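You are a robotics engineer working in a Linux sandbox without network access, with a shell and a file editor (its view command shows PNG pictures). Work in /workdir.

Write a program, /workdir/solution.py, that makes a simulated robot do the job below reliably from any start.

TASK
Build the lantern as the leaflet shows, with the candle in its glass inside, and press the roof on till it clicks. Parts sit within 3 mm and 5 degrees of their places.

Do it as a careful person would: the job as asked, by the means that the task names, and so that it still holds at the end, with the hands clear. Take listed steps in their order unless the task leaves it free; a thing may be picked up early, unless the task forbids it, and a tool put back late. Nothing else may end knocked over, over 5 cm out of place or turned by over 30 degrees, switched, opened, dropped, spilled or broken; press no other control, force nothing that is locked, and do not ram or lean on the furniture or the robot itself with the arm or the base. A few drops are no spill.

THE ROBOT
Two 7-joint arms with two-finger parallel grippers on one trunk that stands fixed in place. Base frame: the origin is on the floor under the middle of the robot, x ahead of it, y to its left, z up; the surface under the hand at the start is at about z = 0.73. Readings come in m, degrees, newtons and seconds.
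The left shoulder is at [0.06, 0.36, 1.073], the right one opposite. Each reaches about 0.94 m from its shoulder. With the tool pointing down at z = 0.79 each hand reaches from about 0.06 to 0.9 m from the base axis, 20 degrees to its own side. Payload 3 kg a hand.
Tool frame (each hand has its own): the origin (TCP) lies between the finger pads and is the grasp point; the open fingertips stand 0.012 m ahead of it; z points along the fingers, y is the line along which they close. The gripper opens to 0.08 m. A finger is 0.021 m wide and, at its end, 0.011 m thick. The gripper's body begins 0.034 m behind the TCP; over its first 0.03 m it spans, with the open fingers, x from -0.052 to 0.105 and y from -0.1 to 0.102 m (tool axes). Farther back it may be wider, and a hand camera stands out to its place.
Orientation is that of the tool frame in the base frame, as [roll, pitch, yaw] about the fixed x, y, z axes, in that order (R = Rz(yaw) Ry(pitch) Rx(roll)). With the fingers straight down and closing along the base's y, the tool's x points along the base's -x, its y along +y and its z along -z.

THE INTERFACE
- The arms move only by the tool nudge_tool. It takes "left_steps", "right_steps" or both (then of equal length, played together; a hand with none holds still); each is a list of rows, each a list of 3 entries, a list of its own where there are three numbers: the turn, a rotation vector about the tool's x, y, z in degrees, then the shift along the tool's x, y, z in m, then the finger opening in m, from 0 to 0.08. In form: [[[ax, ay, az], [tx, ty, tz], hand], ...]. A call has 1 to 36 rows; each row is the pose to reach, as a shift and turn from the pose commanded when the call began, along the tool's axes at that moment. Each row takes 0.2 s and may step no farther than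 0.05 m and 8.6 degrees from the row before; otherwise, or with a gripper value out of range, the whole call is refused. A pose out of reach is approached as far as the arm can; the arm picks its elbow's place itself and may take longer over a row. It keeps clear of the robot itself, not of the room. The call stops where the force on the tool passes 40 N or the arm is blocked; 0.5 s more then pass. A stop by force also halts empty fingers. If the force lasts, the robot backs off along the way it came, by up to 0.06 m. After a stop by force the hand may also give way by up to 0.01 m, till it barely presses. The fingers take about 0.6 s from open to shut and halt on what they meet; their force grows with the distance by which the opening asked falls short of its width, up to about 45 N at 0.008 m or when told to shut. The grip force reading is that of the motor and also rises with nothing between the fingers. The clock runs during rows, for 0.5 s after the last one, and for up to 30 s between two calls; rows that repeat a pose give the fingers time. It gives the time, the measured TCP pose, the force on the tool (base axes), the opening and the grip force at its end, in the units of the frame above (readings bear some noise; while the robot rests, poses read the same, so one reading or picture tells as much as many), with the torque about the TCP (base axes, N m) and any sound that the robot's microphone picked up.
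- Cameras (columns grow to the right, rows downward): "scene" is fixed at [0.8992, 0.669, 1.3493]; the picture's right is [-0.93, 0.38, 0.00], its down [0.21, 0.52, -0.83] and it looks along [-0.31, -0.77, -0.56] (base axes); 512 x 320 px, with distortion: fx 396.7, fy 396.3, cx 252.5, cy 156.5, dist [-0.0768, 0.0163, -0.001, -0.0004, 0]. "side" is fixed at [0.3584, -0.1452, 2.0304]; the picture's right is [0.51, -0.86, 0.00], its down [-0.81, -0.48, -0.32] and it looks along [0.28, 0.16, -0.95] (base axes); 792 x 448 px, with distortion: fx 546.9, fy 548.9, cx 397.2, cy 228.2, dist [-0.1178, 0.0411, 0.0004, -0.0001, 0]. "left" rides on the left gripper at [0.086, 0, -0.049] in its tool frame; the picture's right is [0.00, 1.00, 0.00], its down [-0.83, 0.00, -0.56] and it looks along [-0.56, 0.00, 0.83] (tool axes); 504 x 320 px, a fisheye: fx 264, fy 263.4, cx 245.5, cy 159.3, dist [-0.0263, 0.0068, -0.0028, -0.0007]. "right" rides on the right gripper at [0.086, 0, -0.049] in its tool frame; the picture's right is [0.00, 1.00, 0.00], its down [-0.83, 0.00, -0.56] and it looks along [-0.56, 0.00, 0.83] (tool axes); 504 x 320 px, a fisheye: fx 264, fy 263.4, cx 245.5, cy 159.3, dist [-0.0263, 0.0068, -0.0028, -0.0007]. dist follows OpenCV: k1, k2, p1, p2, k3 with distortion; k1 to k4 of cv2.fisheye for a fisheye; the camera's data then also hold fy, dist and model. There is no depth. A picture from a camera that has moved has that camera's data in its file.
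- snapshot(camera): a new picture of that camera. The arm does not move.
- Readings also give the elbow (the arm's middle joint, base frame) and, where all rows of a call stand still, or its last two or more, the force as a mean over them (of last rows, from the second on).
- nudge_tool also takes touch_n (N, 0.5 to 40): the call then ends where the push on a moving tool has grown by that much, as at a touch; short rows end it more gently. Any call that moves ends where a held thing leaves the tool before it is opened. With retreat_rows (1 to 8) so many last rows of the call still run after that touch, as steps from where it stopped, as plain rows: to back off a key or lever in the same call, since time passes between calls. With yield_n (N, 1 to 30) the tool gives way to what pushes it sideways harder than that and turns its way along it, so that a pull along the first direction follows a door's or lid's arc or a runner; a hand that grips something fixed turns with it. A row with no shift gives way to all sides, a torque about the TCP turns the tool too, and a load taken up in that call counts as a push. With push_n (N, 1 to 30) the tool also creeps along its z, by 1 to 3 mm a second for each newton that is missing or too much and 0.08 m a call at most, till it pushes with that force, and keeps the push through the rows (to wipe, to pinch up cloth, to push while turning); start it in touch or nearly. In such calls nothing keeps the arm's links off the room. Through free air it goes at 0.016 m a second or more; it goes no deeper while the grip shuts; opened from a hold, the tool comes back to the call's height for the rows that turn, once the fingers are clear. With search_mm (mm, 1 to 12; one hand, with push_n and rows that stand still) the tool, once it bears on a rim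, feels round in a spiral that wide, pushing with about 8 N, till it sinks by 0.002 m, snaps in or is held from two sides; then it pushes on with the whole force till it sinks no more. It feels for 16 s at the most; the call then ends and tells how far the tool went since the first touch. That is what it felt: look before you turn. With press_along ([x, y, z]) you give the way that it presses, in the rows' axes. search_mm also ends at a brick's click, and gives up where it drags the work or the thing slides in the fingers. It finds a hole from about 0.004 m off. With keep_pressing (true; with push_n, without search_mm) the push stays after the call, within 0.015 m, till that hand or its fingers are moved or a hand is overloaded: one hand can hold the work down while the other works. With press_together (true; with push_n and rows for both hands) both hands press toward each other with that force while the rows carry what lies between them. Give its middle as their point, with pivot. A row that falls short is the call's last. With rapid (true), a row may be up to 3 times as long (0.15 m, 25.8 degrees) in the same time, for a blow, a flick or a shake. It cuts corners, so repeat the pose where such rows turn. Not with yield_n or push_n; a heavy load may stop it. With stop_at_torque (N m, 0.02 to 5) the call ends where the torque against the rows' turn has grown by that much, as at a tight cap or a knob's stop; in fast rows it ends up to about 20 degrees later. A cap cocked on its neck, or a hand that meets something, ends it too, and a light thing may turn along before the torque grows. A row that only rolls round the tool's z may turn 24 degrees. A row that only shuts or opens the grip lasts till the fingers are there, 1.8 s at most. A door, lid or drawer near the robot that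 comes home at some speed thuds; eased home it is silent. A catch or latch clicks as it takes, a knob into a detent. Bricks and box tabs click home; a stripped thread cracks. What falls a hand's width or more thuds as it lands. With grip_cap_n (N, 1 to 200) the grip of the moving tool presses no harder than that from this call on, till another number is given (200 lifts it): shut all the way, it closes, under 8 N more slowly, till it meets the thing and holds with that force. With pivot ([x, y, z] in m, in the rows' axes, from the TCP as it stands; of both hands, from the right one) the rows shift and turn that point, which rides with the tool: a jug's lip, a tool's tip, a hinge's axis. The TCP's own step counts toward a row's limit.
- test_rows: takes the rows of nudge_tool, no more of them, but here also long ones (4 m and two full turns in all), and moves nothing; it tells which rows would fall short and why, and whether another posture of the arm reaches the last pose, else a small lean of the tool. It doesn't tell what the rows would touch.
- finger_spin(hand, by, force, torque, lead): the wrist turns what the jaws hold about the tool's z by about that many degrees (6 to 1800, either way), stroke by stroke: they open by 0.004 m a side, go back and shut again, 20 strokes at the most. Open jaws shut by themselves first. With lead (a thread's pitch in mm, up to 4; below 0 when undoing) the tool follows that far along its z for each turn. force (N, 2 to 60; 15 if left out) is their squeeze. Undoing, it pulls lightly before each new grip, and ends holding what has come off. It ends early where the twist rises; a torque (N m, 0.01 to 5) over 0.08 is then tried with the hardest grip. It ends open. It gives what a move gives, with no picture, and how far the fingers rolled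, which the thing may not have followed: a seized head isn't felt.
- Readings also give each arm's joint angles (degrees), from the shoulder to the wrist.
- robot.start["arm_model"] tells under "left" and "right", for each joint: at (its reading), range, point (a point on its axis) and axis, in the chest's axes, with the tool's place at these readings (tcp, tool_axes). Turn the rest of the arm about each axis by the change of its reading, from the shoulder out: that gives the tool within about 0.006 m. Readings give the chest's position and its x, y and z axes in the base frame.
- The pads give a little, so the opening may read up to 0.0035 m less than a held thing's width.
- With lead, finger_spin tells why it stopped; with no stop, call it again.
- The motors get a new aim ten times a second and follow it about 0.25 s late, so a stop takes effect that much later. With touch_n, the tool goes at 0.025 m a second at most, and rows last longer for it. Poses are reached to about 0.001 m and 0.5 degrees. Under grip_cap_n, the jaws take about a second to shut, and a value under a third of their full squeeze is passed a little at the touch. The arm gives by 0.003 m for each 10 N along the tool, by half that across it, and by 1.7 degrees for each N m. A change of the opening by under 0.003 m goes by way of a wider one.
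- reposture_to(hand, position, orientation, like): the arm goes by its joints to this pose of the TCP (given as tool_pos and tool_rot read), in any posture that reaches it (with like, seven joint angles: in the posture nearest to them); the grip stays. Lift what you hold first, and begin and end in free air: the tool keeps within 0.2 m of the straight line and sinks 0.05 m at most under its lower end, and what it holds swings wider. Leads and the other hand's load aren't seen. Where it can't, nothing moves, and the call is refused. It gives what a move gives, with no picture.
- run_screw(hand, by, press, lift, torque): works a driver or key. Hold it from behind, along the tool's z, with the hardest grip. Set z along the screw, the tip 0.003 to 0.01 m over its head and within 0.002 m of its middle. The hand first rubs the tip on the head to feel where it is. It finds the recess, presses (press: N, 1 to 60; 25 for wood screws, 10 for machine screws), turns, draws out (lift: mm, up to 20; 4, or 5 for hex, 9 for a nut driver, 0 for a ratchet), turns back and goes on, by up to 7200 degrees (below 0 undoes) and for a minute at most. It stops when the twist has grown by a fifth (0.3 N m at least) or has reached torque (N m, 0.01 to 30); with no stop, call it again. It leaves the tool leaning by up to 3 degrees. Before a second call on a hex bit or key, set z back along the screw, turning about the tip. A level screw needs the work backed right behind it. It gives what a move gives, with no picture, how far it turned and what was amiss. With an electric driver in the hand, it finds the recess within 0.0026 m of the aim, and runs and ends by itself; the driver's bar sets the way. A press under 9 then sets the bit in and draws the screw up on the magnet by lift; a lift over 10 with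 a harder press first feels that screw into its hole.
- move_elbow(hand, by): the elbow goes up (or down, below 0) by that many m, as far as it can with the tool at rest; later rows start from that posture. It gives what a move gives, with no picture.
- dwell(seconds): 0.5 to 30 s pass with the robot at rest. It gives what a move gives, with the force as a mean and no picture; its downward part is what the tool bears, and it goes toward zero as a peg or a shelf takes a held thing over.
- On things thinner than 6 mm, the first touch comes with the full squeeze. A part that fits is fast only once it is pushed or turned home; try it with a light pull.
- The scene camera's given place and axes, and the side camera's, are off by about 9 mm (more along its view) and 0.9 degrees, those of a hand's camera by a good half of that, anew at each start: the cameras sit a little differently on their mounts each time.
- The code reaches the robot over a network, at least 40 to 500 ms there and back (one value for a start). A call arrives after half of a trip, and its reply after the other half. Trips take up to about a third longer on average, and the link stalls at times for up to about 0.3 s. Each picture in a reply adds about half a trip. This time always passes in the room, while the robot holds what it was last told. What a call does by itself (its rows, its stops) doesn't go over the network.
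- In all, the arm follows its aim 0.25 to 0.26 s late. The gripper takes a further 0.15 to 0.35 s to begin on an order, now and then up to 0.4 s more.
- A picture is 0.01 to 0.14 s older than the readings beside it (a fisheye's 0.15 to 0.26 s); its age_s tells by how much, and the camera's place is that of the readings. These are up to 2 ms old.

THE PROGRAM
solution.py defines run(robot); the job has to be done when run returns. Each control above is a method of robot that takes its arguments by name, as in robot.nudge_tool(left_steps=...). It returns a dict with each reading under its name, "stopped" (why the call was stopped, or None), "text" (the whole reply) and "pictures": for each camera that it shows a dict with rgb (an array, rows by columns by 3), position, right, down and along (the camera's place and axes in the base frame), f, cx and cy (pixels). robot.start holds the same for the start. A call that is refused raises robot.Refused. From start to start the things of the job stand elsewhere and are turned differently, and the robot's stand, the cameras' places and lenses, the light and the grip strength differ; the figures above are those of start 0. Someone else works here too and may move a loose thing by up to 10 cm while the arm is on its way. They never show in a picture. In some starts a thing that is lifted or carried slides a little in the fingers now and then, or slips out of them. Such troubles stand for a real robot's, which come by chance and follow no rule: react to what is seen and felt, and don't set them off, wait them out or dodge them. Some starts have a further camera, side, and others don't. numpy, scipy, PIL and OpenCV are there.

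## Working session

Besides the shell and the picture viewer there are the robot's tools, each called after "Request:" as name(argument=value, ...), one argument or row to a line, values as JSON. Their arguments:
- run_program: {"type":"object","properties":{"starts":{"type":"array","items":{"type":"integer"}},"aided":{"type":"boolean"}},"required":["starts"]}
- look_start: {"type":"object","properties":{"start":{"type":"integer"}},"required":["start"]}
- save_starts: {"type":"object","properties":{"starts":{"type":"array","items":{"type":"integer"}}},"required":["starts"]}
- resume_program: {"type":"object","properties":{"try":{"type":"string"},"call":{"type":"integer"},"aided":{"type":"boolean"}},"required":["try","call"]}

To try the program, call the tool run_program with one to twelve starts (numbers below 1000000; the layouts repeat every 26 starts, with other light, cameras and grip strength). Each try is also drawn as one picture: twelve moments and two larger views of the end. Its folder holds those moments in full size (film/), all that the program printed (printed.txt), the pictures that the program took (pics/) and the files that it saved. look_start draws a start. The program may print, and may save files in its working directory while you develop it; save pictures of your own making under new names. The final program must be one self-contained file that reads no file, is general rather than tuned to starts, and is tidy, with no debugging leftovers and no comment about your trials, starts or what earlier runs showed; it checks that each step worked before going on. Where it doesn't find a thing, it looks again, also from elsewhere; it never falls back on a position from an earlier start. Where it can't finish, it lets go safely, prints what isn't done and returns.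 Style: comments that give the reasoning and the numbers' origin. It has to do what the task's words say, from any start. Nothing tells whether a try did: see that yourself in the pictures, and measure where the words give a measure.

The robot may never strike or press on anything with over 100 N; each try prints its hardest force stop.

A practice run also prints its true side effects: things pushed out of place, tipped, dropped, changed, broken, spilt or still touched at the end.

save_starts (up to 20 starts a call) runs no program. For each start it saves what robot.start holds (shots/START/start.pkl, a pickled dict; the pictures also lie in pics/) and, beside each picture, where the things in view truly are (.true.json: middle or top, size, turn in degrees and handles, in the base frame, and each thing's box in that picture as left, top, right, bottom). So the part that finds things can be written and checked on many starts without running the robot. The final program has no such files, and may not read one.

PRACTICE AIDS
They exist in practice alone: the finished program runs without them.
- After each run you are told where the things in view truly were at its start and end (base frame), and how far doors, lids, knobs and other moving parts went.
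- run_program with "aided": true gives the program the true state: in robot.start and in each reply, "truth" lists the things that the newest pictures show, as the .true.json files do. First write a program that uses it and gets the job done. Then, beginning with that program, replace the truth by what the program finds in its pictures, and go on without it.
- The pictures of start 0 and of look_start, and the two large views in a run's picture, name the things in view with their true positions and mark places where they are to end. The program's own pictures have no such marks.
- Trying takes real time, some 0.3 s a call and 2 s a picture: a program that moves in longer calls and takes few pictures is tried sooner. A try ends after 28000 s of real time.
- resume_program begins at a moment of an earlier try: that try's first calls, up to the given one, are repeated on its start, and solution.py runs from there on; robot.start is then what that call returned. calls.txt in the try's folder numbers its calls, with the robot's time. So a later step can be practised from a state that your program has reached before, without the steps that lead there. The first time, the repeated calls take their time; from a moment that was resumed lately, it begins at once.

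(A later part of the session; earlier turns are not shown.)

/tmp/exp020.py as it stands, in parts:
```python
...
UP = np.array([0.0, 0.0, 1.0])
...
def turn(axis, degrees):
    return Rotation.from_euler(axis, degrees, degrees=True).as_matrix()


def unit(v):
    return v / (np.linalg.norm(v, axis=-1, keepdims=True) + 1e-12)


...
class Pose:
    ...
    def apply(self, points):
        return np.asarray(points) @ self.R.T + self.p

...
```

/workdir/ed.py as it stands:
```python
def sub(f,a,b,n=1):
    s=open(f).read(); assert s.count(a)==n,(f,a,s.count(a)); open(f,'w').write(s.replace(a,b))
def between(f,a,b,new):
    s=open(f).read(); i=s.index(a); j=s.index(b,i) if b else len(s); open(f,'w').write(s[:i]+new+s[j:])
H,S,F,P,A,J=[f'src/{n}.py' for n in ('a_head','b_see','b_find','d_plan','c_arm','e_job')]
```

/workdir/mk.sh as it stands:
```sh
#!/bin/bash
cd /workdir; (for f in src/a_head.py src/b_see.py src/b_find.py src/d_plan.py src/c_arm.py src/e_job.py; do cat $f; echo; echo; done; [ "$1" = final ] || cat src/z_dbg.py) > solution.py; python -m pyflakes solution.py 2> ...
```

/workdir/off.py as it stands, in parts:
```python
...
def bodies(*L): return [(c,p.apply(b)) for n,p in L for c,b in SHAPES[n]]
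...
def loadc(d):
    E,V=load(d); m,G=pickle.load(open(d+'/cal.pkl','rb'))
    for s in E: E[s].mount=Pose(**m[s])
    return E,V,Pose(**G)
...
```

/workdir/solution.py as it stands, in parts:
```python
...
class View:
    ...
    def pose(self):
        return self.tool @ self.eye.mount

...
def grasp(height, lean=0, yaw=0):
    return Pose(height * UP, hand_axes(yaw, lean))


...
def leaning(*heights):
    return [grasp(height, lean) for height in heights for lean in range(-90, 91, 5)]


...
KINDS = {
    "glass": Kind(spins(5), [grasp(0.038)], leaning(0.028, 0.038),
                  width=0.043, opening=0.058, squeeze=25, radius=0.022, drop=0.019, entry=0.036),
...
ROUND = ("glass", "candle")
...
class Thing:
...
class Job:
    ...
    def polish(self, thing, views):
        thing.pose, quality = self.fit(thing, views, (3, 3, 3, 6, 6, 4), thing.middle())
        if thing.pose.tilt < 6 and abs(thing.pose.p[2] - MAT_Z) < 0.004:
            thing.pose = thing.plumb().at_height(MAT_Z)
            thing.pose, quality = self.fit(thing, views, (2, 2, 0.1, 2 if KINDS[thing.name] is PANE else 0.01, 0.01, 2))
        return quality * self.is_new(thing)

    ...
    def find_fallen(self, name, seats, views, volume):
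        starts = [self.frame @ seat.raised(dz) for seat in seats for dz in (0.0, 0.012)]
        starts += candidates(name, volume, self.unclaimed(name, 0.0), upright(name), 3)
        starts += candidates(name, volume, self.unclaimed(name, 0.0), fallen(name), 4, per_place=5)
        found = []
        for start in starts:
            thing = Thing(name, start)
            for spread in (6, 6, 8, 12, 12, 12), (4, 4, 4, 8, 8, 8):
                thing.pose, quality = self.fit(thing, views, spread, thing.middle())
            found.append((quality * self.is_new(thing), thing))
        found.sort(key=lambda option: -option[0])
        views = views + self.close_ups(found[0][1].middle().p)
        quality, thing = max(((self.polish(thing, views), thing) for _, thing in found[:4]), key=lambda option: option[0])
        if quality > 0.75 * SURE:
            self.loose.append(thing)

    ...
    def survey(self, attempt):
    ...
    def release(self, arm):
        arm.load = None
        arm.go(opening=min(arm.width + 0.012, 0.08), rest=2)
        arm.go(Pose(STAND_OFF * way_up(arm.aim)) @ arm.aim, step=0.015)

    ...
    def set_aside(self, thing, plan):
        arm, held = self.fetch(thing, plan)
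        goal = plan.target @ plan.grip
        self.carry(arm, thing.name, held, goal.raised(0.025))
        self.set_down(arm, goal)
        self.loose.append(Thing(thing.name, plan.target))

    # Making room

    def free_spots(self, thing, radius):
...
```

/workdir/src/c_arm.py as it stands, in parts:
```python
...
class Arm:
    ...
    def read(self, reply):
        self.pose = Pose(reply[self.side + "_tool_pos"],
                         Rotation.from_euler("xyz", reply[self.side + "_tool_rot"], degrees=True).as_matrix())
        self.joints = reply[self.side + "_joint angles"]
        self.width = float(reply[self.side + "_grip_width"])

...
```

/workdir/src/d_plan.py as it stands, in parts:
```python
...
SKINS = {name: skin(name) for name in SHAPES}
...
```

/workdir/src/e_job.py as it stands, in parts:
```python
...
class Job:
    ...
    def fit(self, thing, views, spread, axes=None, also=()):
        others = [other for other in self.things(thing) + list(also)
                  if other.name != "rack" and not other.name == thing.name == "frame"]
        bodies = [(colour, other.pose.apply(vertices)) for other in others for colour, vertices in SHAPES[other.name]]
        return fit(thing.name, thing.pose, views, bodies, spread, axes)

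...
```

```bash
cd /workdir && cat > t14.py <<'E'
exec(open('off.py').read())
import re
for d in sys.argv[1:]:
    E,V,F=loadc('runs/'+d); n=-1; done=set()
    for l in open(f'runs/{d}/trace.txt'):
        m=re.match(r' +shot (\d+)',l)
        if m: n=int(m[1])
        m=re.match(r' +fit (glass|candle) (1[0-2]) \(3, 3, 3.*-> (\[.*?\])y(\S+)t(\S+) q(\S+) err (\[.*\])',l)
        if m and float(m[5])>45 and n not in done and float(m[6])>.5:
            done.add(n); name=m[1]; views=V[n+1-int(m[2]):n+1]; foot=np.array(eval(m[3]))/1e3
            T=[t for v in views for t in v.truth if t['name'].endswith(name)][-1]; h=dict(glass=.02,candle=.0305)[name]
            ax=unit((np.array(T['centre'])-foot)*[1,1,0]); R=np.column_stack([np.cross(UP,ax),UP,ax]); out=[]
            mid=SKINS[name].mean(0)*UP; piv=dict(glass=.0208,candle=.0365)[name]
            for flip in (Pose(),Pose(2*piv*UP,turn('x',180))):
                p=Pose(foot,R)@flip
                for vs in (views,views[8:]):
                    q,qq=fit(name,p,vs,bodies(('frame',F)),(3,3,3,6,6,4),Pose(p.apply(mid)))
                    out.append(f"q{qq:.2f} e{np.linalg.norm(q.apply(h*UP)-T['centre'])*1e3:.1f}")
                out.append('|')
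            print(d,n,name,*out)
E
python t14.py 019_start12 022_start2 025_start5 025_start10 025_start3 025_start12 020_start3 020_start4 020_start14
```

```text
019_start12 28 glass q0.70 e0.8 q0.73 e0.7 | q0.58 e1.8 q0.62 e1.8 |
022_start2 38 glass q0.66 e0.1 q0.61 e0.2 | q0.62 e1.8 q0.60 e1.6 |
022_start2 64 glass q0.65 e1.8 q0.63 e1.5 | q0.75 e0.3 q0.72 e0.3 |
022_start2 88 glass q0.62 e1.8 q0.60 e1.5 | q0.76 e0.2 q0.71 e0.3 |
022_start2 100 glass q0.66 e1.8 q0.60 e1.5 | q0.74 e0.2 q0.69 e0.1 |
025_start5 28 glass q0.58 e1.5 q0.49 e1.6 | q0.63 e0.5 q0.61 e0.4 |
025_start5 47 candle q0.54 e11.1 q0.55 e11.1 | q0.68 e0.3 q0.62 e0.5 |
025_start10 112 candle q0.68 e0.9 q0.65 e0.8 | q0.46 e10.8 q0.50 e10.8 |
025_start3 51 candle q0.71 e0.8 q0.69 e0.8 | q0.50 e11.3 q0.49 e11.3 |
025_start3 64 candle q0.72 e0.6 q0.73 e0.6 | q0.49 e11.3 q0.51 e11.2 |
025_start3 78 candle q0.71 e0.8 q0.63 e0.8 | q0.56 e11.3 q0.55 e11.2 |
025_start3 91 candle q0.70 e0.8 q0.62 e0.9 | q0.56 e11.2 q0.56 e11.1 |
025_start3 104 candle q0.66 e1.0 q0.59 e1.1 | q0.57 e11.3 q0.54 e11.3 |
025_start3 117 candle q0.69 e0.9 q0.62 e0.9 | q0.56 e11.2 q0.55 e11.1 |
025_start3 130 candle q0.71 e0.9 q0.62 e1.0 | q0.56 e11.2 q0.54 e11.1 |
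025_start12 42 candle q0.70 e0.8 q0.73 e0.7 | q0.50 e11.2 q0.51 e11.2 |
025_start12 55 candle q0.70 e0.9 q0.71 e0.9 | q0.49 e11.2 q0.50 e11.2 |
020_start3 51 candle q0.58 e11.0 q0.55 e10.9 | q0.75 e0.6 q0.69 e0.8 |
020_start3 63 candle q0.57 e11.0 q0.55 e11.0 | q0.73 e0.7 q0.64 e0.8 |
020_start3 75 candle q0.74 e0.7 q0.67 e0.8 | q0.58 e10.9 q0.56 e10.7 |
020_start3 87 candle q0.74 e0.7 q0.70 e0.9 | q0.58 e11.0 q0.54 e10.9 |
020_start3 99 candle q0.59 e11.0 q0.55 e10.9 | q0.73 e0.7 q0.71 e0.7 |
020_start3 111 candle q0.72 e0.7 q0.64 e0.9 | q0.58 e11.1 q0.55 e11.0 |
020_start3 123 candle q0.75 e0.7 q0.70 e0.8 | q0.59 e10.9 q0.55 e10.8 |
020_start4 33 candle q0.74 e0.6 q0.65 e0.8 | q0.51 e11.5 q0.47 e11.4 |
020_start14 33 candle q0.66 e0.4 q0.59 e0.5 | q0.56 e11.6 q0.54 e11.5 |
```

```bash
cd /workdir && awk '/^      16[0-9] |^      17[0-2] |^      21[6-9] |^      22[0-4] /' runs/025_start10/trace.txt | sed 's/ J \[.*E \[[^]]*\]//; s/\["stopped[^]]*\]/TOUCH/' | cut -c1-170; grep -n "left the tool" -B3 runs/025_start10/trace.txt | sed 's/ J \[.*E \[[^]]*\]//' | cut -c1-220
```

```text
      160 r 333.8 [799.7 -66.  762.4] F [0.6, -0.3, -0.2] w 0.0582 0.1  
      161 r 334.8 [798.7 -65.4 761.5] F [-0.2, -0.1, -0.3] w 0.0582 0.1  
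      162 r 336.9 [798.7 -65.2 761.5] F [0.5, -0.7, 2.9] w 0.043 22.5  
      163 r 338.2 [797.6 -63.8 783. ] F [0.6, -0.4, -0.5] w 0.043 23.1  glass[802,-59,782]y141t90
      164 r 342.1 [ 790.7 -184.5  785.5] F [-1.3, 0.5, 0.1] w 0.043 22.3  glass[797,-184,785]y91t89
      165 r 344.2 [ 791.  -185.1  769.8] F [0.1, 0.7, 0.5] w 0.043 21.9 TOUCH glass[797,-185,769]y90t89
      166 r 345.8 [ 791.  -185.1  769.8] F [-0.4, 0.4, 1.1] w 0.0551 0.2  glass[797,-180,763]y99t78
      167 r 347.3 [ 790.6 -184.2  819.3] F [0.0, -0.5, -0.5] w 0.055 0.0  glass[795,-131,761]y-82t90
      168 r 363.6 [ 765.6 -185.5  805.3] F [-0.2, -0.3, 0.3] w 0.0583 0.0  glass[792,-110,761]y-82t90
      169 r 364.9 [ 765.3 -186.   804.7] F [0.8, 0.2, 0.5] w 0.0583 0.0  
      171 r 368.6 [ 499.1 -420.4 1001.6] F [0.0, -0.3, -0.4] w 0.0583 0.0  
      172 l 371.3 [ 635.1  448.5 1017.2] F [-0.4, 0.1, 1.0] w 0.08 0.1  
      216 r 484.4 [ 787.2 -111.9  782.7] F [-0.2, 0.9, 0.1] w 0.0429 22.9  glass[794,-111,783]y-82t91
      217 r 487.7 [ 792.  -186.2  787.7] F [0.2, 0.2, 0.4] w 0.0429 22.8  glass[798,-186,788]y-89t89
      218 r 489.9 [ 791.7 -185.9  769.1] F [-0.1, 0.0, -0.7] w 0.0429 22.6 TOUCH glass[798,-186,769]y-89t90
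      219 r 491.5 [ 790.9 -185.4  769.2] F [1.3, 0.5, -0.2] w 0.0547 0.3  glass[797,-180,764]y-89t77
      220 r 493.0 [ 792.4 -184.2  819.2] F [0.3, -0.4, -1.1] w 0.0547 0.1  glass[799,-127,761]y95t90
      221 r 509.7 [ 766.6 -185.4  806.3] F [0.2, 0.0, 0.8] w 0.0576 0.0  glass[795,-85,761]y95t90
      222 r 511.0 [ 766.3 -185.7  805.9] F [0.3, -0.1, -0.1] w 0.0576 0.0  
      224 r 514.8 [ 498.4 -418.3 1002.4] F [1.0, 0.1, -0.7] w 0.0576 0.0  
70-      56 r 102.8 [768.2 -98.  802.4] F [-0.5, -0.1, -0.1] w 0.0578 0.1  
71-      57 r 104.8 [768.6 -97.7 776.8] F [0.9, 0.3, 0.0] w 0.0578 0.1  
72-      58 r 107.0 [768.7 -97.7 776.9] F [-0.1, -0.7, 0.2] w 0.0426 22.9  glass[769,-98,759]y177t0
73:      59 r 109.1 [768.4 -97.3 799.1] F [-0.1, 0.7, 0.1] w 0.0079 0.0 ['stopped in row 3 (right hand): the held thing left the tool; the commanded pose is now the measured one'] glass[769,-98,759]y-178t0
--
123-      94 r 168.7 [768.5 -97.5 777.8] F [0.0, 0.1, 0.1] w 0.058 0.0  
124-      95 r 171.0 [768.3 -97.6 776.7] F [0.8, -0.5, 0.2] w 0.0428 22.7  
125-      96 r 172.2 [768.3 -98.6 799.3] F [0.4, 0.4, -0.7] w 0.0428 22.8  glass[769,-99,782]y-178t0
126:      97 r 174.8 [770.4 -99.8 912.3] F [-0.7, -0.4, 0.4] w 0.003 0.0 ['stopped in row 9 (right hand): the held thing left the tool; the commanded pose is now the measured one'] glass[802,-61,761]y141t90
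```

```bash
cd /workdir && python - <<'E'
from ed import *
sub(P,'leaning(0.028, 0.038),','leaning(0.028, 0.038) + [grasp(0.028, 140), grasp(0.028, -140)],')
sub(P,'grasp(0.028, 140), grasp(0.028, -140)','grasp(0.014, lean) for lean in (-140, 140)')
sub(J,'''        quality, thing = max(((self.polish(thing, views), thing) for _, thing in found[:4]), key=lambda option: option[0])
''','''        likely = [thing for _, thing in found[:3]]
        if name in ROUND:
            likely += [Thing(name, thing.pose @ Pose(2 * SKINS[name].mean(0), turn("x", 180))) for thing in likely]
        quality, thing = max(((self.polish(thing, views), thing) for thing in likely), key=lambda option: option[0])
''')
sub(J,'''        self.loose.append(Thing(thing.name, plan.target))
''','''        self.loose.append(Thing(thing.name, plan.target))
        if thing.pose.tilt > 45:
            self.survey(0)
''')
sub(J,'opening=min(arm.width + 0.012, 0.08), rest=2','opening=min(arm.width + 0.012, 0.08), rest=5')
E
cat >> src/z_tip.py <<'E'
class _Stop(BaseException): pass
_add3 = Job.add_part
def _a3(self, name, seat):
    if len(self.built) == _UPTO: print('enough'); raise _Stop
    return _add3(self, name, seat)
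Job.add_part = _a3
_run3 = run
def run(robot):
    try: _run3(robot)
    except _Stop: pass
E
python -c "
exec(open('off.py').read())
print({n:SKINS[n].mean(0)*1e3 for n in ROUND})"
./mk.sh && cat src/z_tip.py >> solution.py && cat >> solution.py <<'E'
_SEED, _TIP, _UPTO = 1, ['glass', 'candle'], 2
E
```

```text
{'glass': array([-1.83,  0.99, 20.74]), 'candle': array([-0.49,  1.05, 36.05])}
1122 solution.py
```

Request:
run_program(
  starts=[0,3,5,10,12,22],
  aided=true,
)

```text
start 0: the program ran to its end; ended at 1097 s after 482 calls; force stops 0; side effects: none; picture: runs/026_start0/film.png
truly, at the start (base frame, m): amber votive glass middle [0.796, 0.071, 0.759], turned -148.0 degrees; striped votive candle middle [0.611, -0.236, 0.77], turned 78.0 degrees; lantern pane middle [0.715, 0.267, 0.783], turned 0.0 degrees; lantern pane middle [0.715, 0.167, 0.783], turned 0.0 degrees; lantern pane middle [0.715, 0.217, 0.783], turned 0.0 degrees; lantern pane middle [0.715, 0.117, 0.783], turned 0.0 degrees; lantern roof middle [0.827, -0.123, 0.77], turned -173.0 degrees; lantern frame middle [0.68, -0.02, 0.79], turned -90.0 degrees; lantern board middle [0.735, -0.02, 0.743], turned -90.0 degrees
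truly, at the end (base frame, m): amber votive glass middle [0.679, -0.021, 0.771], turned -136.0 degrees; striped votive candle middle [0.68, -0.021, 0.787], turned -124.0 degrees; lantern pane middle [0.715, 0.267, 0.783], turned 0.0 degrees; lantern pane middle [0.715, 0.167, 0.783], turned 0.0 degrees; lantern pane middle [0.715, 0.217, 0.783], turned 0.0 degrees; lantern pane middle [0.715, 0.117, 0.783], turned 0.0 degrees; lantern roof middle [0.827, -0.123, 0.77], turned -173.0 degrees; lantern frame middle [0.68, -0.02, 0.79], turned -90.0 degrees; lantern board middle [0.735, -0.02, 0.743], turned -90.0 degrees; lantern leaflet middle [1.028, -0.05, 0.863], turned -91.0 degrees
  @ 103 Looking again: tipped
  > 141 set_aside candle[597.7,-261.2,757.9]y-15.0t91.9 right s4.2 pick y22 l3 put y-0 [625.0,-275.0,756.0]y0.0t90.0
  > 196 set_aside candle[624.8,-272.7,757.2]y-100.9t90.7 right s4.3 pick y0 l1 put y-0 [625.0,-275.0,756.0]y0.0t90.0
  > 257 set_aside candle[624.8,-274.2,756.3]y-144.9t90.2 right s4.4 pick y-0 l0 put y-0 [625.0,-275.0,756.0]y0.0t90.0
  > 316 set_aside candle[624.1,-275.0,756.5]y-99.0t90.6 right s4.4 pick y0 l1 put y-0 [625.0,-275.0,756.0]y0.0t90.0
  unwind 347 left [ -8. -12.   0. 144.   0.  48.  -2.] [ -6. -12.  -2. 144.  -0.  48.  -7.] [ 500.  420. 1000.]
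  > 371 set_aside candle[625.5,-276.3,756.8]y90.4t90.3 right s3.2 pick y180 l30 put y-25 [625.0,-275.0,739.0]y0.0t0.0
  @ 416 Looking again: the candle could not be brought within reach
  unwind 419 right [ -8. -12.   0. 144.   0.  49.  -3.] [ -4. -12.  -4. 144.  -1.  49.  -7.] [ 500. -420. 1000.]
enough
t 1096.5 cpu 565

start 3: the program ran to its end; ended at 134 s after 71 calls; force stops 0; side effects: lantern glass is still touched; picture: runs/026_start3/film.png
truly, at the start (base frame, m): amber votive glass middle [0.592, -0.158, 0.759], turned -54.0 degrees; striped votive candle middle [0.794, -0.093, 0.77], turned 70.0 degrees; lantern pane middle [0.715, 0.267, 0.783], turned 0.0 degrees; lantern pane middle [0.715, 0.167, 0.783], turned 0.0 degrees; lantern pane middle [0.715, 0.217, 0.783], turned 0.0 degrees; lantern pane middle [0.715, 0.117, 0.783], turned 0.0 degrees; lantern roof middle [0.728, -0.258, 0.77], turned -112.0 degrees; lantern frame middle [0.68, -0.02, 0.79], turned -90.0 degrees; lantern board middle [0.735, -0.02, 0.743], turned -90.0 degrees
truly, at the end (base frame, m): amber votive glass middle [0.559, -0.111, 0.933], turned -164.0 degrees; striped votive candle middle [0.794, -0.093, 0.77], turned 70.0 degrees; lantern pane middle [0.715, 0.267, 0.783], turned 0.0 degrees; lantern pane middle [0.715, 0.167, 0.783], turned 0.0 degrees; lantern pane middle [0.715, 0.217, 0.783], turned 0.0 degrees; lantern pane middle [0.715, 0.117, 0.783], turned 0.0 degrees; lantern roof middle [0.728, -0.258, 0.77], turned -112.0 degrees; lantern frame middle [0.68, -0.02, 0.79], turned -90.0 degrees; lantern board middle [0.735, -0.02, 0.743], turned -90.0 degrees
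  ! 61 left hand out of reach, approached as far as the arm can: row 21 (row 21: the arm would meet the other arm; sh
  @ 61 Looking again: the left arm fell short
  ! 62 left hand out of reach, approached as far as the arm can: row 3 (row 3: the arm would meet the other arm; shor
Looking again: the left arm fell short
  ! 63 left hand out of reach, approached as far as the arm can: row 1 (row 1: the arm would meet the other arm; shor
Looking again: the left arm fell short
  ! 64 left hand out of reach, approached as far as the arm can: row 1 (row 1: the arm would meet the other arm; shor
Looking again: the left arm fell short
  ! 65 left hand out of reach, approached as far as the arm can: row 1 (row 1: the arm would meet the other arm; shor
Looking again: the left arm fell short
  ! 66 left hand out of reach, approached as far as the arm can: row 1 (row 1: the arm would meet the other arm; shor
Looking again: the left arm fell short
  ! 67 left hand out of reach, approached as far as the arm can: row 1 (row 1: the arm would meet the other arm; shor
Looking again: the left arm fell short
  ! 68 left hand out of reach, approached as far as the arm can: row 1 (row 1: the arm would meet the other arm; shor
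Looking again: the left arm fell short
  ! 69 left hand out of reach, approached as far as the arm can: row 1 (row 1: the arm would meet the other arm; shor
While standing down: the left arm fell short
  ! 70 left hand out of reach, approached as far as the arm can: row 1 (row 1: the arm would meet the other arm; shor
While standing down: the left arm fell short
  ! 71 left hand out of reach, approached as far as the arm can: row 1 (row 1: the arm would meet the other arm; shor
While standing down: the left arm fell short
Not in place: glass, candle, red pane, red pane, green pane, green pane, roof
t 134.0 cpu 46

start 5: the program ran to its end; ended at 1135 s after 463 calls; force stops 0; side effects: none; picture: runs/026_start5/film.png
truly, at the start (base frame, m): amber votive glass middle [0.637, -0.32, 0.759], turned 177.0 degrees; striped votive candle middle [0.845, -0.25, 0.77], turned -1.0 degrees; lantern pane middle [0.715, 0.267, 0.783], turned 0.0 degrees; lantern pane middle [0.715, 0.167, 0.783], turned 0.0 degrees; lantern pane middle [0.715, 0.217, 0.783], turned 0.0 degrees; lantern pane middle [0.715, 0.117, 0.783], turned 0.0 degrees; lantern roof middle [0.823, 0.003, 0.77], turned 96.0 degrees; lantern frame middle [0.68, -0.02, 0.79], turned -90.0 degrees; lantern board middle [0.735, -0.02, 0.743], turned -90.0 degrees; lantern leaflet middle [1.032, -0.034, 0.863], turned -90.0 degrees
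truly, at the end (base frame, m): amber votive glass middle [0.681, -0.02, 0.771], turned -50.0 degrees; striped votive candle middle [0.681, -0.02, 0.787], turned -37.0 degrees; lantern pane middle [0.715, 0.267, 0.783], turned 0.0 degrees; lantern pane middle [0.715, 0.167, 0.783], turned 0.0 degrees; lantern pane middle [0.715, 0.217, 0.783], turned 0.0 degrees; lantern pane middle [0.715, 0.117, 0.783], turned 0.0 degrees; lantern roof middle [0.823, 0.003, 0.77], turned 96.0 degrees; lantern frame middle [0.68, -0.02, 0.79], turned -90.0 degrees; lantern board middle [0.735, -0.02, 0.743], turned -90.0 degrees; lantern leaflet middle [1.032, -0.034, 0.863], turned -90.0 degrees
  @ 63 Looking again: tipped
  > 101 set_aside glass[633.7,-268.2,761.0]y-177.9t89.3 right s8.0 pick y93 l29 put y-35 [640.0,-275.0,739.0]y0.0t0.0
  @ 191 Looking again: tipped
  > 229 set_aside candle[825.5,-262.1,755.5]y146.5t88.6 right s4.7 pick y-50 l29 put y140 [820.0,-260.0,739.0]y0.0t0.0
  unwind 250 right [ -8. -12.   0. 144.   0.  49.  -2.] [ -6. -12.  -1. 144.  -0.  49.  -7.] [ 500. -420. 1000.]
  ! 289 heard: thud
  ! 289 stopped in row 10 (right hand): the held thing left the tool; the commanded pose is now the measured one
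  @ 289 Looking again: the part has slipped from the right hand
  > 329 set_aside candle[826.4,-278.5,757.9]y40.4t92.0 right s4.2 pick y105 l6 put y-0 [850.0,-305.0,756.0]y180.0t90.0
  > 384 set_aside candle[849.4,-306.8,756.5]y74.4t90.0 right s5.5 pick y-1 l30 put y125 [820.0,-305.0,739.0]y0.0t0.0
  unwind 418 left [ -8. -12.   0. 144.   0.  49.  -4.] [ -6. -12.  -2. 144.  -0.  49.  -8.] [ 500.  420. 1000.]
enough
t 1134.6 cpu 521

start 10: the program ran to its end; ended at 508 s after 249 calls; force stops 0; side effects: none; picture: runs/026_start10/film.png
truly, at the start (base frame, m): amber votive glass middle [0.769, -0.098, 0.759], turned 176.0 degrees; striped votive candle middle [0.617, -0.246, 0.77], turned 70.0 degrees; lantern pane middle [0.715, 0.267, 0.783], turned 0.0 degrees; lantern pane middle [0.715, 0.167, 0.783], turned 0.0 degrees; lantern pane middle [0.715, 0.217, 0.783], turned 0.0 degrees; lantern pane middle [0.715, 0.117, 0.783], turned 0.0 degrees; lantern roof middle [0.826, -0.261, 0.77], turned -125.0 degrees; lantern frame middle [0.68, -0.02, 0.79], turned -90.0 degrees; lantern board middle [0.735, -0.02, 0.743], turned -90.0 degrees
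truly, at the end (base frame, m): amber votive glass middle [0.68, -0.021, 0.771], turned -170.0 degrees; striped votive candle middle [0.679, -0.021, 0.787], turned -153.0 degrees; lantern pane middle [0.715, 0.267, 0.783], turned 0.0 degrees; lantern pane middle [0.715, 0.167, 0.783], turned 0.0 degrees; lantern pane middle [0.715, 0.217, 0.783], turned 0.0 degrees; lantern pane middle [0.715, 0.117, 0.783], turned 0.0 degrees; lantern roof middle [0.826, -0.261, 0.77], turned -125.0 degrees; lantern frame middle [0.68, -0.02, 0.79], turned -90.0 degrees; lantern board middle [0.735, -0.02, 0.743], turned -90.0 degrees; lantern leaflet middle [1.018, -0.015, 0.863], turned -92.0 degrees
  @ 86 Looking again: the candle is no longer where it was
  @ 126 Looking again: tipped
  > 164 set_aside candle[700.3,-191.3,756.9]y-77.3t90.5 right s5.5 pick y2 l30 put y-55 [700.0,-185.0,739.0]y0.0t0.0
  unwind 186 right [ -8. -12.   0. 143.   0.  50.   0.] [ -6. -12.  -2. 144.  -0.  48.  -8.] [ 500. -420. 1000.]
enough
t 507.9 cpu 207

start 12: the program ran to its end; ended at 1754 s after 663 calls; force stops 0; side effects: none; picture: runs/026_start12/film.png
truly, at the start (base frame, m): amber votive glass middle [0.695, -0.131, 0.759], turned 139.0 degrees; striped votive candle middle [0.801, -0.089, 0.77], turned -134.0 degrees; lantern pane middle [0.715, 0.267, 0.783], turned 0.0 degrees; lantern pane middle [0.715, 0.167, 0.783], turned 0.0 degrees; lantern pane middle [0.715, 0.217, 0.783], turned 0.0 degrees; lantern pane middle [0.715, 0.117, 0.783], turned 0.0 degrees; lantern roof middle [0.803, -0.266, 0.77], turned -110.0 degrees; lantern frame middle [0.68, -0.02, 0.79], turned -90.0 degrees; lantern board middle [0.735, -0.02, 0.743], turned -90.0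 degrees
truly, at the end (base frame, m): amber votive glass middle [0.681, -0.02, 0.771], turned 151.0 degrees; striped votive candle middle [0.644, -0.197, 0.756], turned 91.0 degrees; lantern pane middle [0.715, 0.265, 0.783], turned 0.0 degrees; lantern pane middle [0.715, 0.165, 0.783], turned 0.0 degrees; lantern pane middle [0.715, 0.215, 0.783], turned 0.0 degrees; lantern pane middle [0.715, 0.115, 0.783], turned 0.0 degrees; lantern roof middle [0.803, -0.266, 0.77], turned -110.0 degrees
@ 297 Looking again: the left arm fell short
  > 342 set_aside candle[672.3,-199.6,756.0]y-90.4t89.7 left s5.4 pick y-0 l30 put y165 [670.0,-200.0,739.0]y0.0t0.0
  ! 355 left hand out of reach, approached as far as the arm can: row 27 (row 27: the arm would meet the other arm; sh
  @ 355 Looking again: the left arm fell short
  unwind 375 left [ -8. -12.   0. 143.   0.  49. -12.] [-12. -12.   5. 144.   1.  48.  -9.] [ 500.  420. 1000.]
  > 399 set_aside candle[672.3,-199.7,756.0]y-93.0t89.6 left s4.3 pick y-0 l30 put y165 [670.0,-200.0,739.0]y0.0t0.0
  unwind 402 right [ -8. -12.   0. 144.   0.  49. -16.] [-14. -12.   6. 144.   2.  49.  -9.] [ 500. -420. 1000.]
  ! 412 left hand out of reach, approached as far as the arm can: row 27 (row 27: the arm would meet the other arm; sh
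  @ 412 Looking again: the left arm fell short
  > 455 set_aside candle[672.5,-198.3,755.8]y64.1t89.2 left s5.0 pick y0 l29 put y165 [670.0,-200.0,739.0]y0.0t0.0
  ! 470 left hand out of reach, approached as far as the arm can: row 27 (row 27: the arm would meet the other arm; sh
  @ 470 Looking again: the left arm fell short
  unwind 493 left [ -8. -12.   0. 143.   0.  49. -10.] [-10. -12.   2. 144.   1.  49.  -8.] [ 500.  420. 1000.]
  > 517 set_aside candle[672.0,-198.3,756.2]y-97.6t90.1 left s4.3 pick y1 l30 put y165 [670.0,-200.0,739.0]y0.0t0.0
  unwind 520 right [ -8. -13.   0. 144.   0.  49. -15.] [-14. -12.   6. 144.   2.  48.  -9.] [ 500. -420. 1000.]
  ! 534 left hand out of reach, approached as far as the arm can: row 27 (row 27: the arm would meet the other arm; sh
  @ 534 Looking again: the left arm fell short
  > 578 set_aside candle[672.4,-198.4,756.3]y9.7t89.6 left s5.5 pick y0 l30 put y165 [670.0,-200.0,739.0]y0.0t0.0
  ! 594 left hand out of reach, approached as far as the arm can: row 28 (row 28: the arm would meet the other arm; sh
  @ 594 Looking again: the left arm fell short
  unwind 615 left [ -8. -12.   0. 143.   0.  49. -14.] [-14. -12.   6. 144.   2.  49.  -9.] [ 500.  420. 1000.]
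  > 639 set_aside candle[674.3,-197.2,755.8]y-97.9t89.4 left s4.8 pick y1 l29 put y165 [670.0,-200.0,739.0]y0.0t0.0
  unwind 642 right [ -8. -12.   0. 144.   0.  49. -16.] [-14. -12.   6. 144.   1.  48.  -9.] [ 501. -419. 1000.]
  ! 652 left hand out of reach, approached as far as the arm can: row 27 (row 27: the arm would meet the other arm; sh
  @ 652 Looking again: the left arm fell short
Not in place: candle, red pane, red pane, green pane, green pane, roof
t 1754.0 cpu 1044

start 22: the program ran to its end; ended at 596 s after 258 calls; force stops 0; side effects: none; picture: runs/026_start22/film.png
truly, at the start (base frame, m): amber votive glass middle [0.589, -0.03, 0.759], turned 93.0 degrees; striped votive candle middle [0.783, 0.045, 0.77], turned -27.0 degrees; lantern pane middle [0.715, 0.367, 0.783], turned 0.0 degrees; lantern pane middle [0.715, 0.267, 0.783], turned 0.0 degrees; lantern pane middle [0.715, 0.317, 0.783], turned 0.0 degrees; lantern pane middle [0.715, 0.217, 0.783], turned 0.0 degrees; lantern roof middle [0.722, -0.19, 0.77], turned 0.0 degrees; lantern frame middle [0.68, 0.08, 0.79], turned -90.0 degrees; lantern board middle [0.735, 0.08, 0.743], turned -90.0 degrees
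truly, at the end (base frame, m): amber votive glass middle [0.681, 0.081, 0.771], turned 155.0 degrees; striped votive candle middle [0.681, 0.081, 0.787], turned -7.0 degrees; lantern pane middle [0.715, 0.367, 0.783], turned 0.0 degrees; lantern pane middle [0.715, 0.267, 0.783], turned 0.0 degrees; lantern pane middle [0.715, 0.317, 0.783], turned 0.0 degrees; lantern pane middle [0.715, 0.217, 0.783], turned 0.0 degrees; lantern roof middle [0.722, -0.19, 0.77], turned 0.0 degrees; lantern frame middle [0.68, 0.08, 0.79], turned -90.0 degrees; lantern board middle [0.735, 0.08, 0.743], turned -90.0 degrees; lantern leaflet middle [1.024, 0.102, 0.863], turned -91.0 degrees
  @ 63 Looking again: tipped
  > 101 set_aside glass[582.9,0.9,762.4]y99.4t92.1 left s4.5 pick y-170 l48 put y180 [610.0,-80.0,761.0]y0.0t90.0
  > 149 set_aside glass[652.5,-80.1,761.6]y90.7t89.6 left s8.7 pick y-1 l30 put y-145 [655.0,-95.0,739.0]y0.0t0.0
enough
t 596.1 cpu 397
```

```bash
cd /workdir; ls; wc -l src/*; cat mk.sh; cat ed.py
```

```text
ana1.py
base.py
colst.py
ed.py
ff.pkl
ff2.py
ff3.py
fitframe.py
geo.py
jt.py
mk.sh
off.py
old
pics
plan_test.py
runs
sheet.py
shots
shp.py
shp2.py
shp3.py
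slides.py
solution.py
src
start0
t1.py
t10.py
t11.py
t12.py
t13.py
t14.py
t2.py
t3.py
t3s.py
t4.py
t5.py
t6.py
t7.py
t8.py
t9.py
tl.py
v
vw.py
vw2.py
   67 src/a_head.py
   63 src/b_find.py
  206 src/b_see.py
   97 src/c_arm.py
  146 src/d_plan.py
  470 src/e_job.py
   61 src/z_dbg.py
   16 src/z_drop.py
   27 src/z_tip.py
 1153 total
#!/bin/bash
cd /workdir; (for f in src/a_head.py src/b_see.py src/b_find.py src/d_plan.py src/c_arm.py src/e_job.py; do cat $f; echo; echo; done; [ "$1" = final ] || cat src/z_dbg.py) > solution.py; python -m pyflakes solution.py 2>/dev/null; mkdir -p /tmp/imp; (cd /tmp/imp; python -c "import runpy;runpy.run_path(\"/workdir/solution.py\")"); wc -l solution.py
def sub(f,a,b,n=1):
    s=open(f).read(); assert s.count(a)==n,(f,a,s.count(a)); open(f,'w').write(s.replace(a,b))
def between(f,a,b,new):
    s=open(f).read(); i=s.index(a); j=s.index(b,i) if b else len(s); open(f,'w').write(s[:i]+new+s[j:])
H,S,F,P,A,J=[f'src/{n}.py' for n in ('a_head','b_see','b_find','d_plan','c_arm','e_job')]
```

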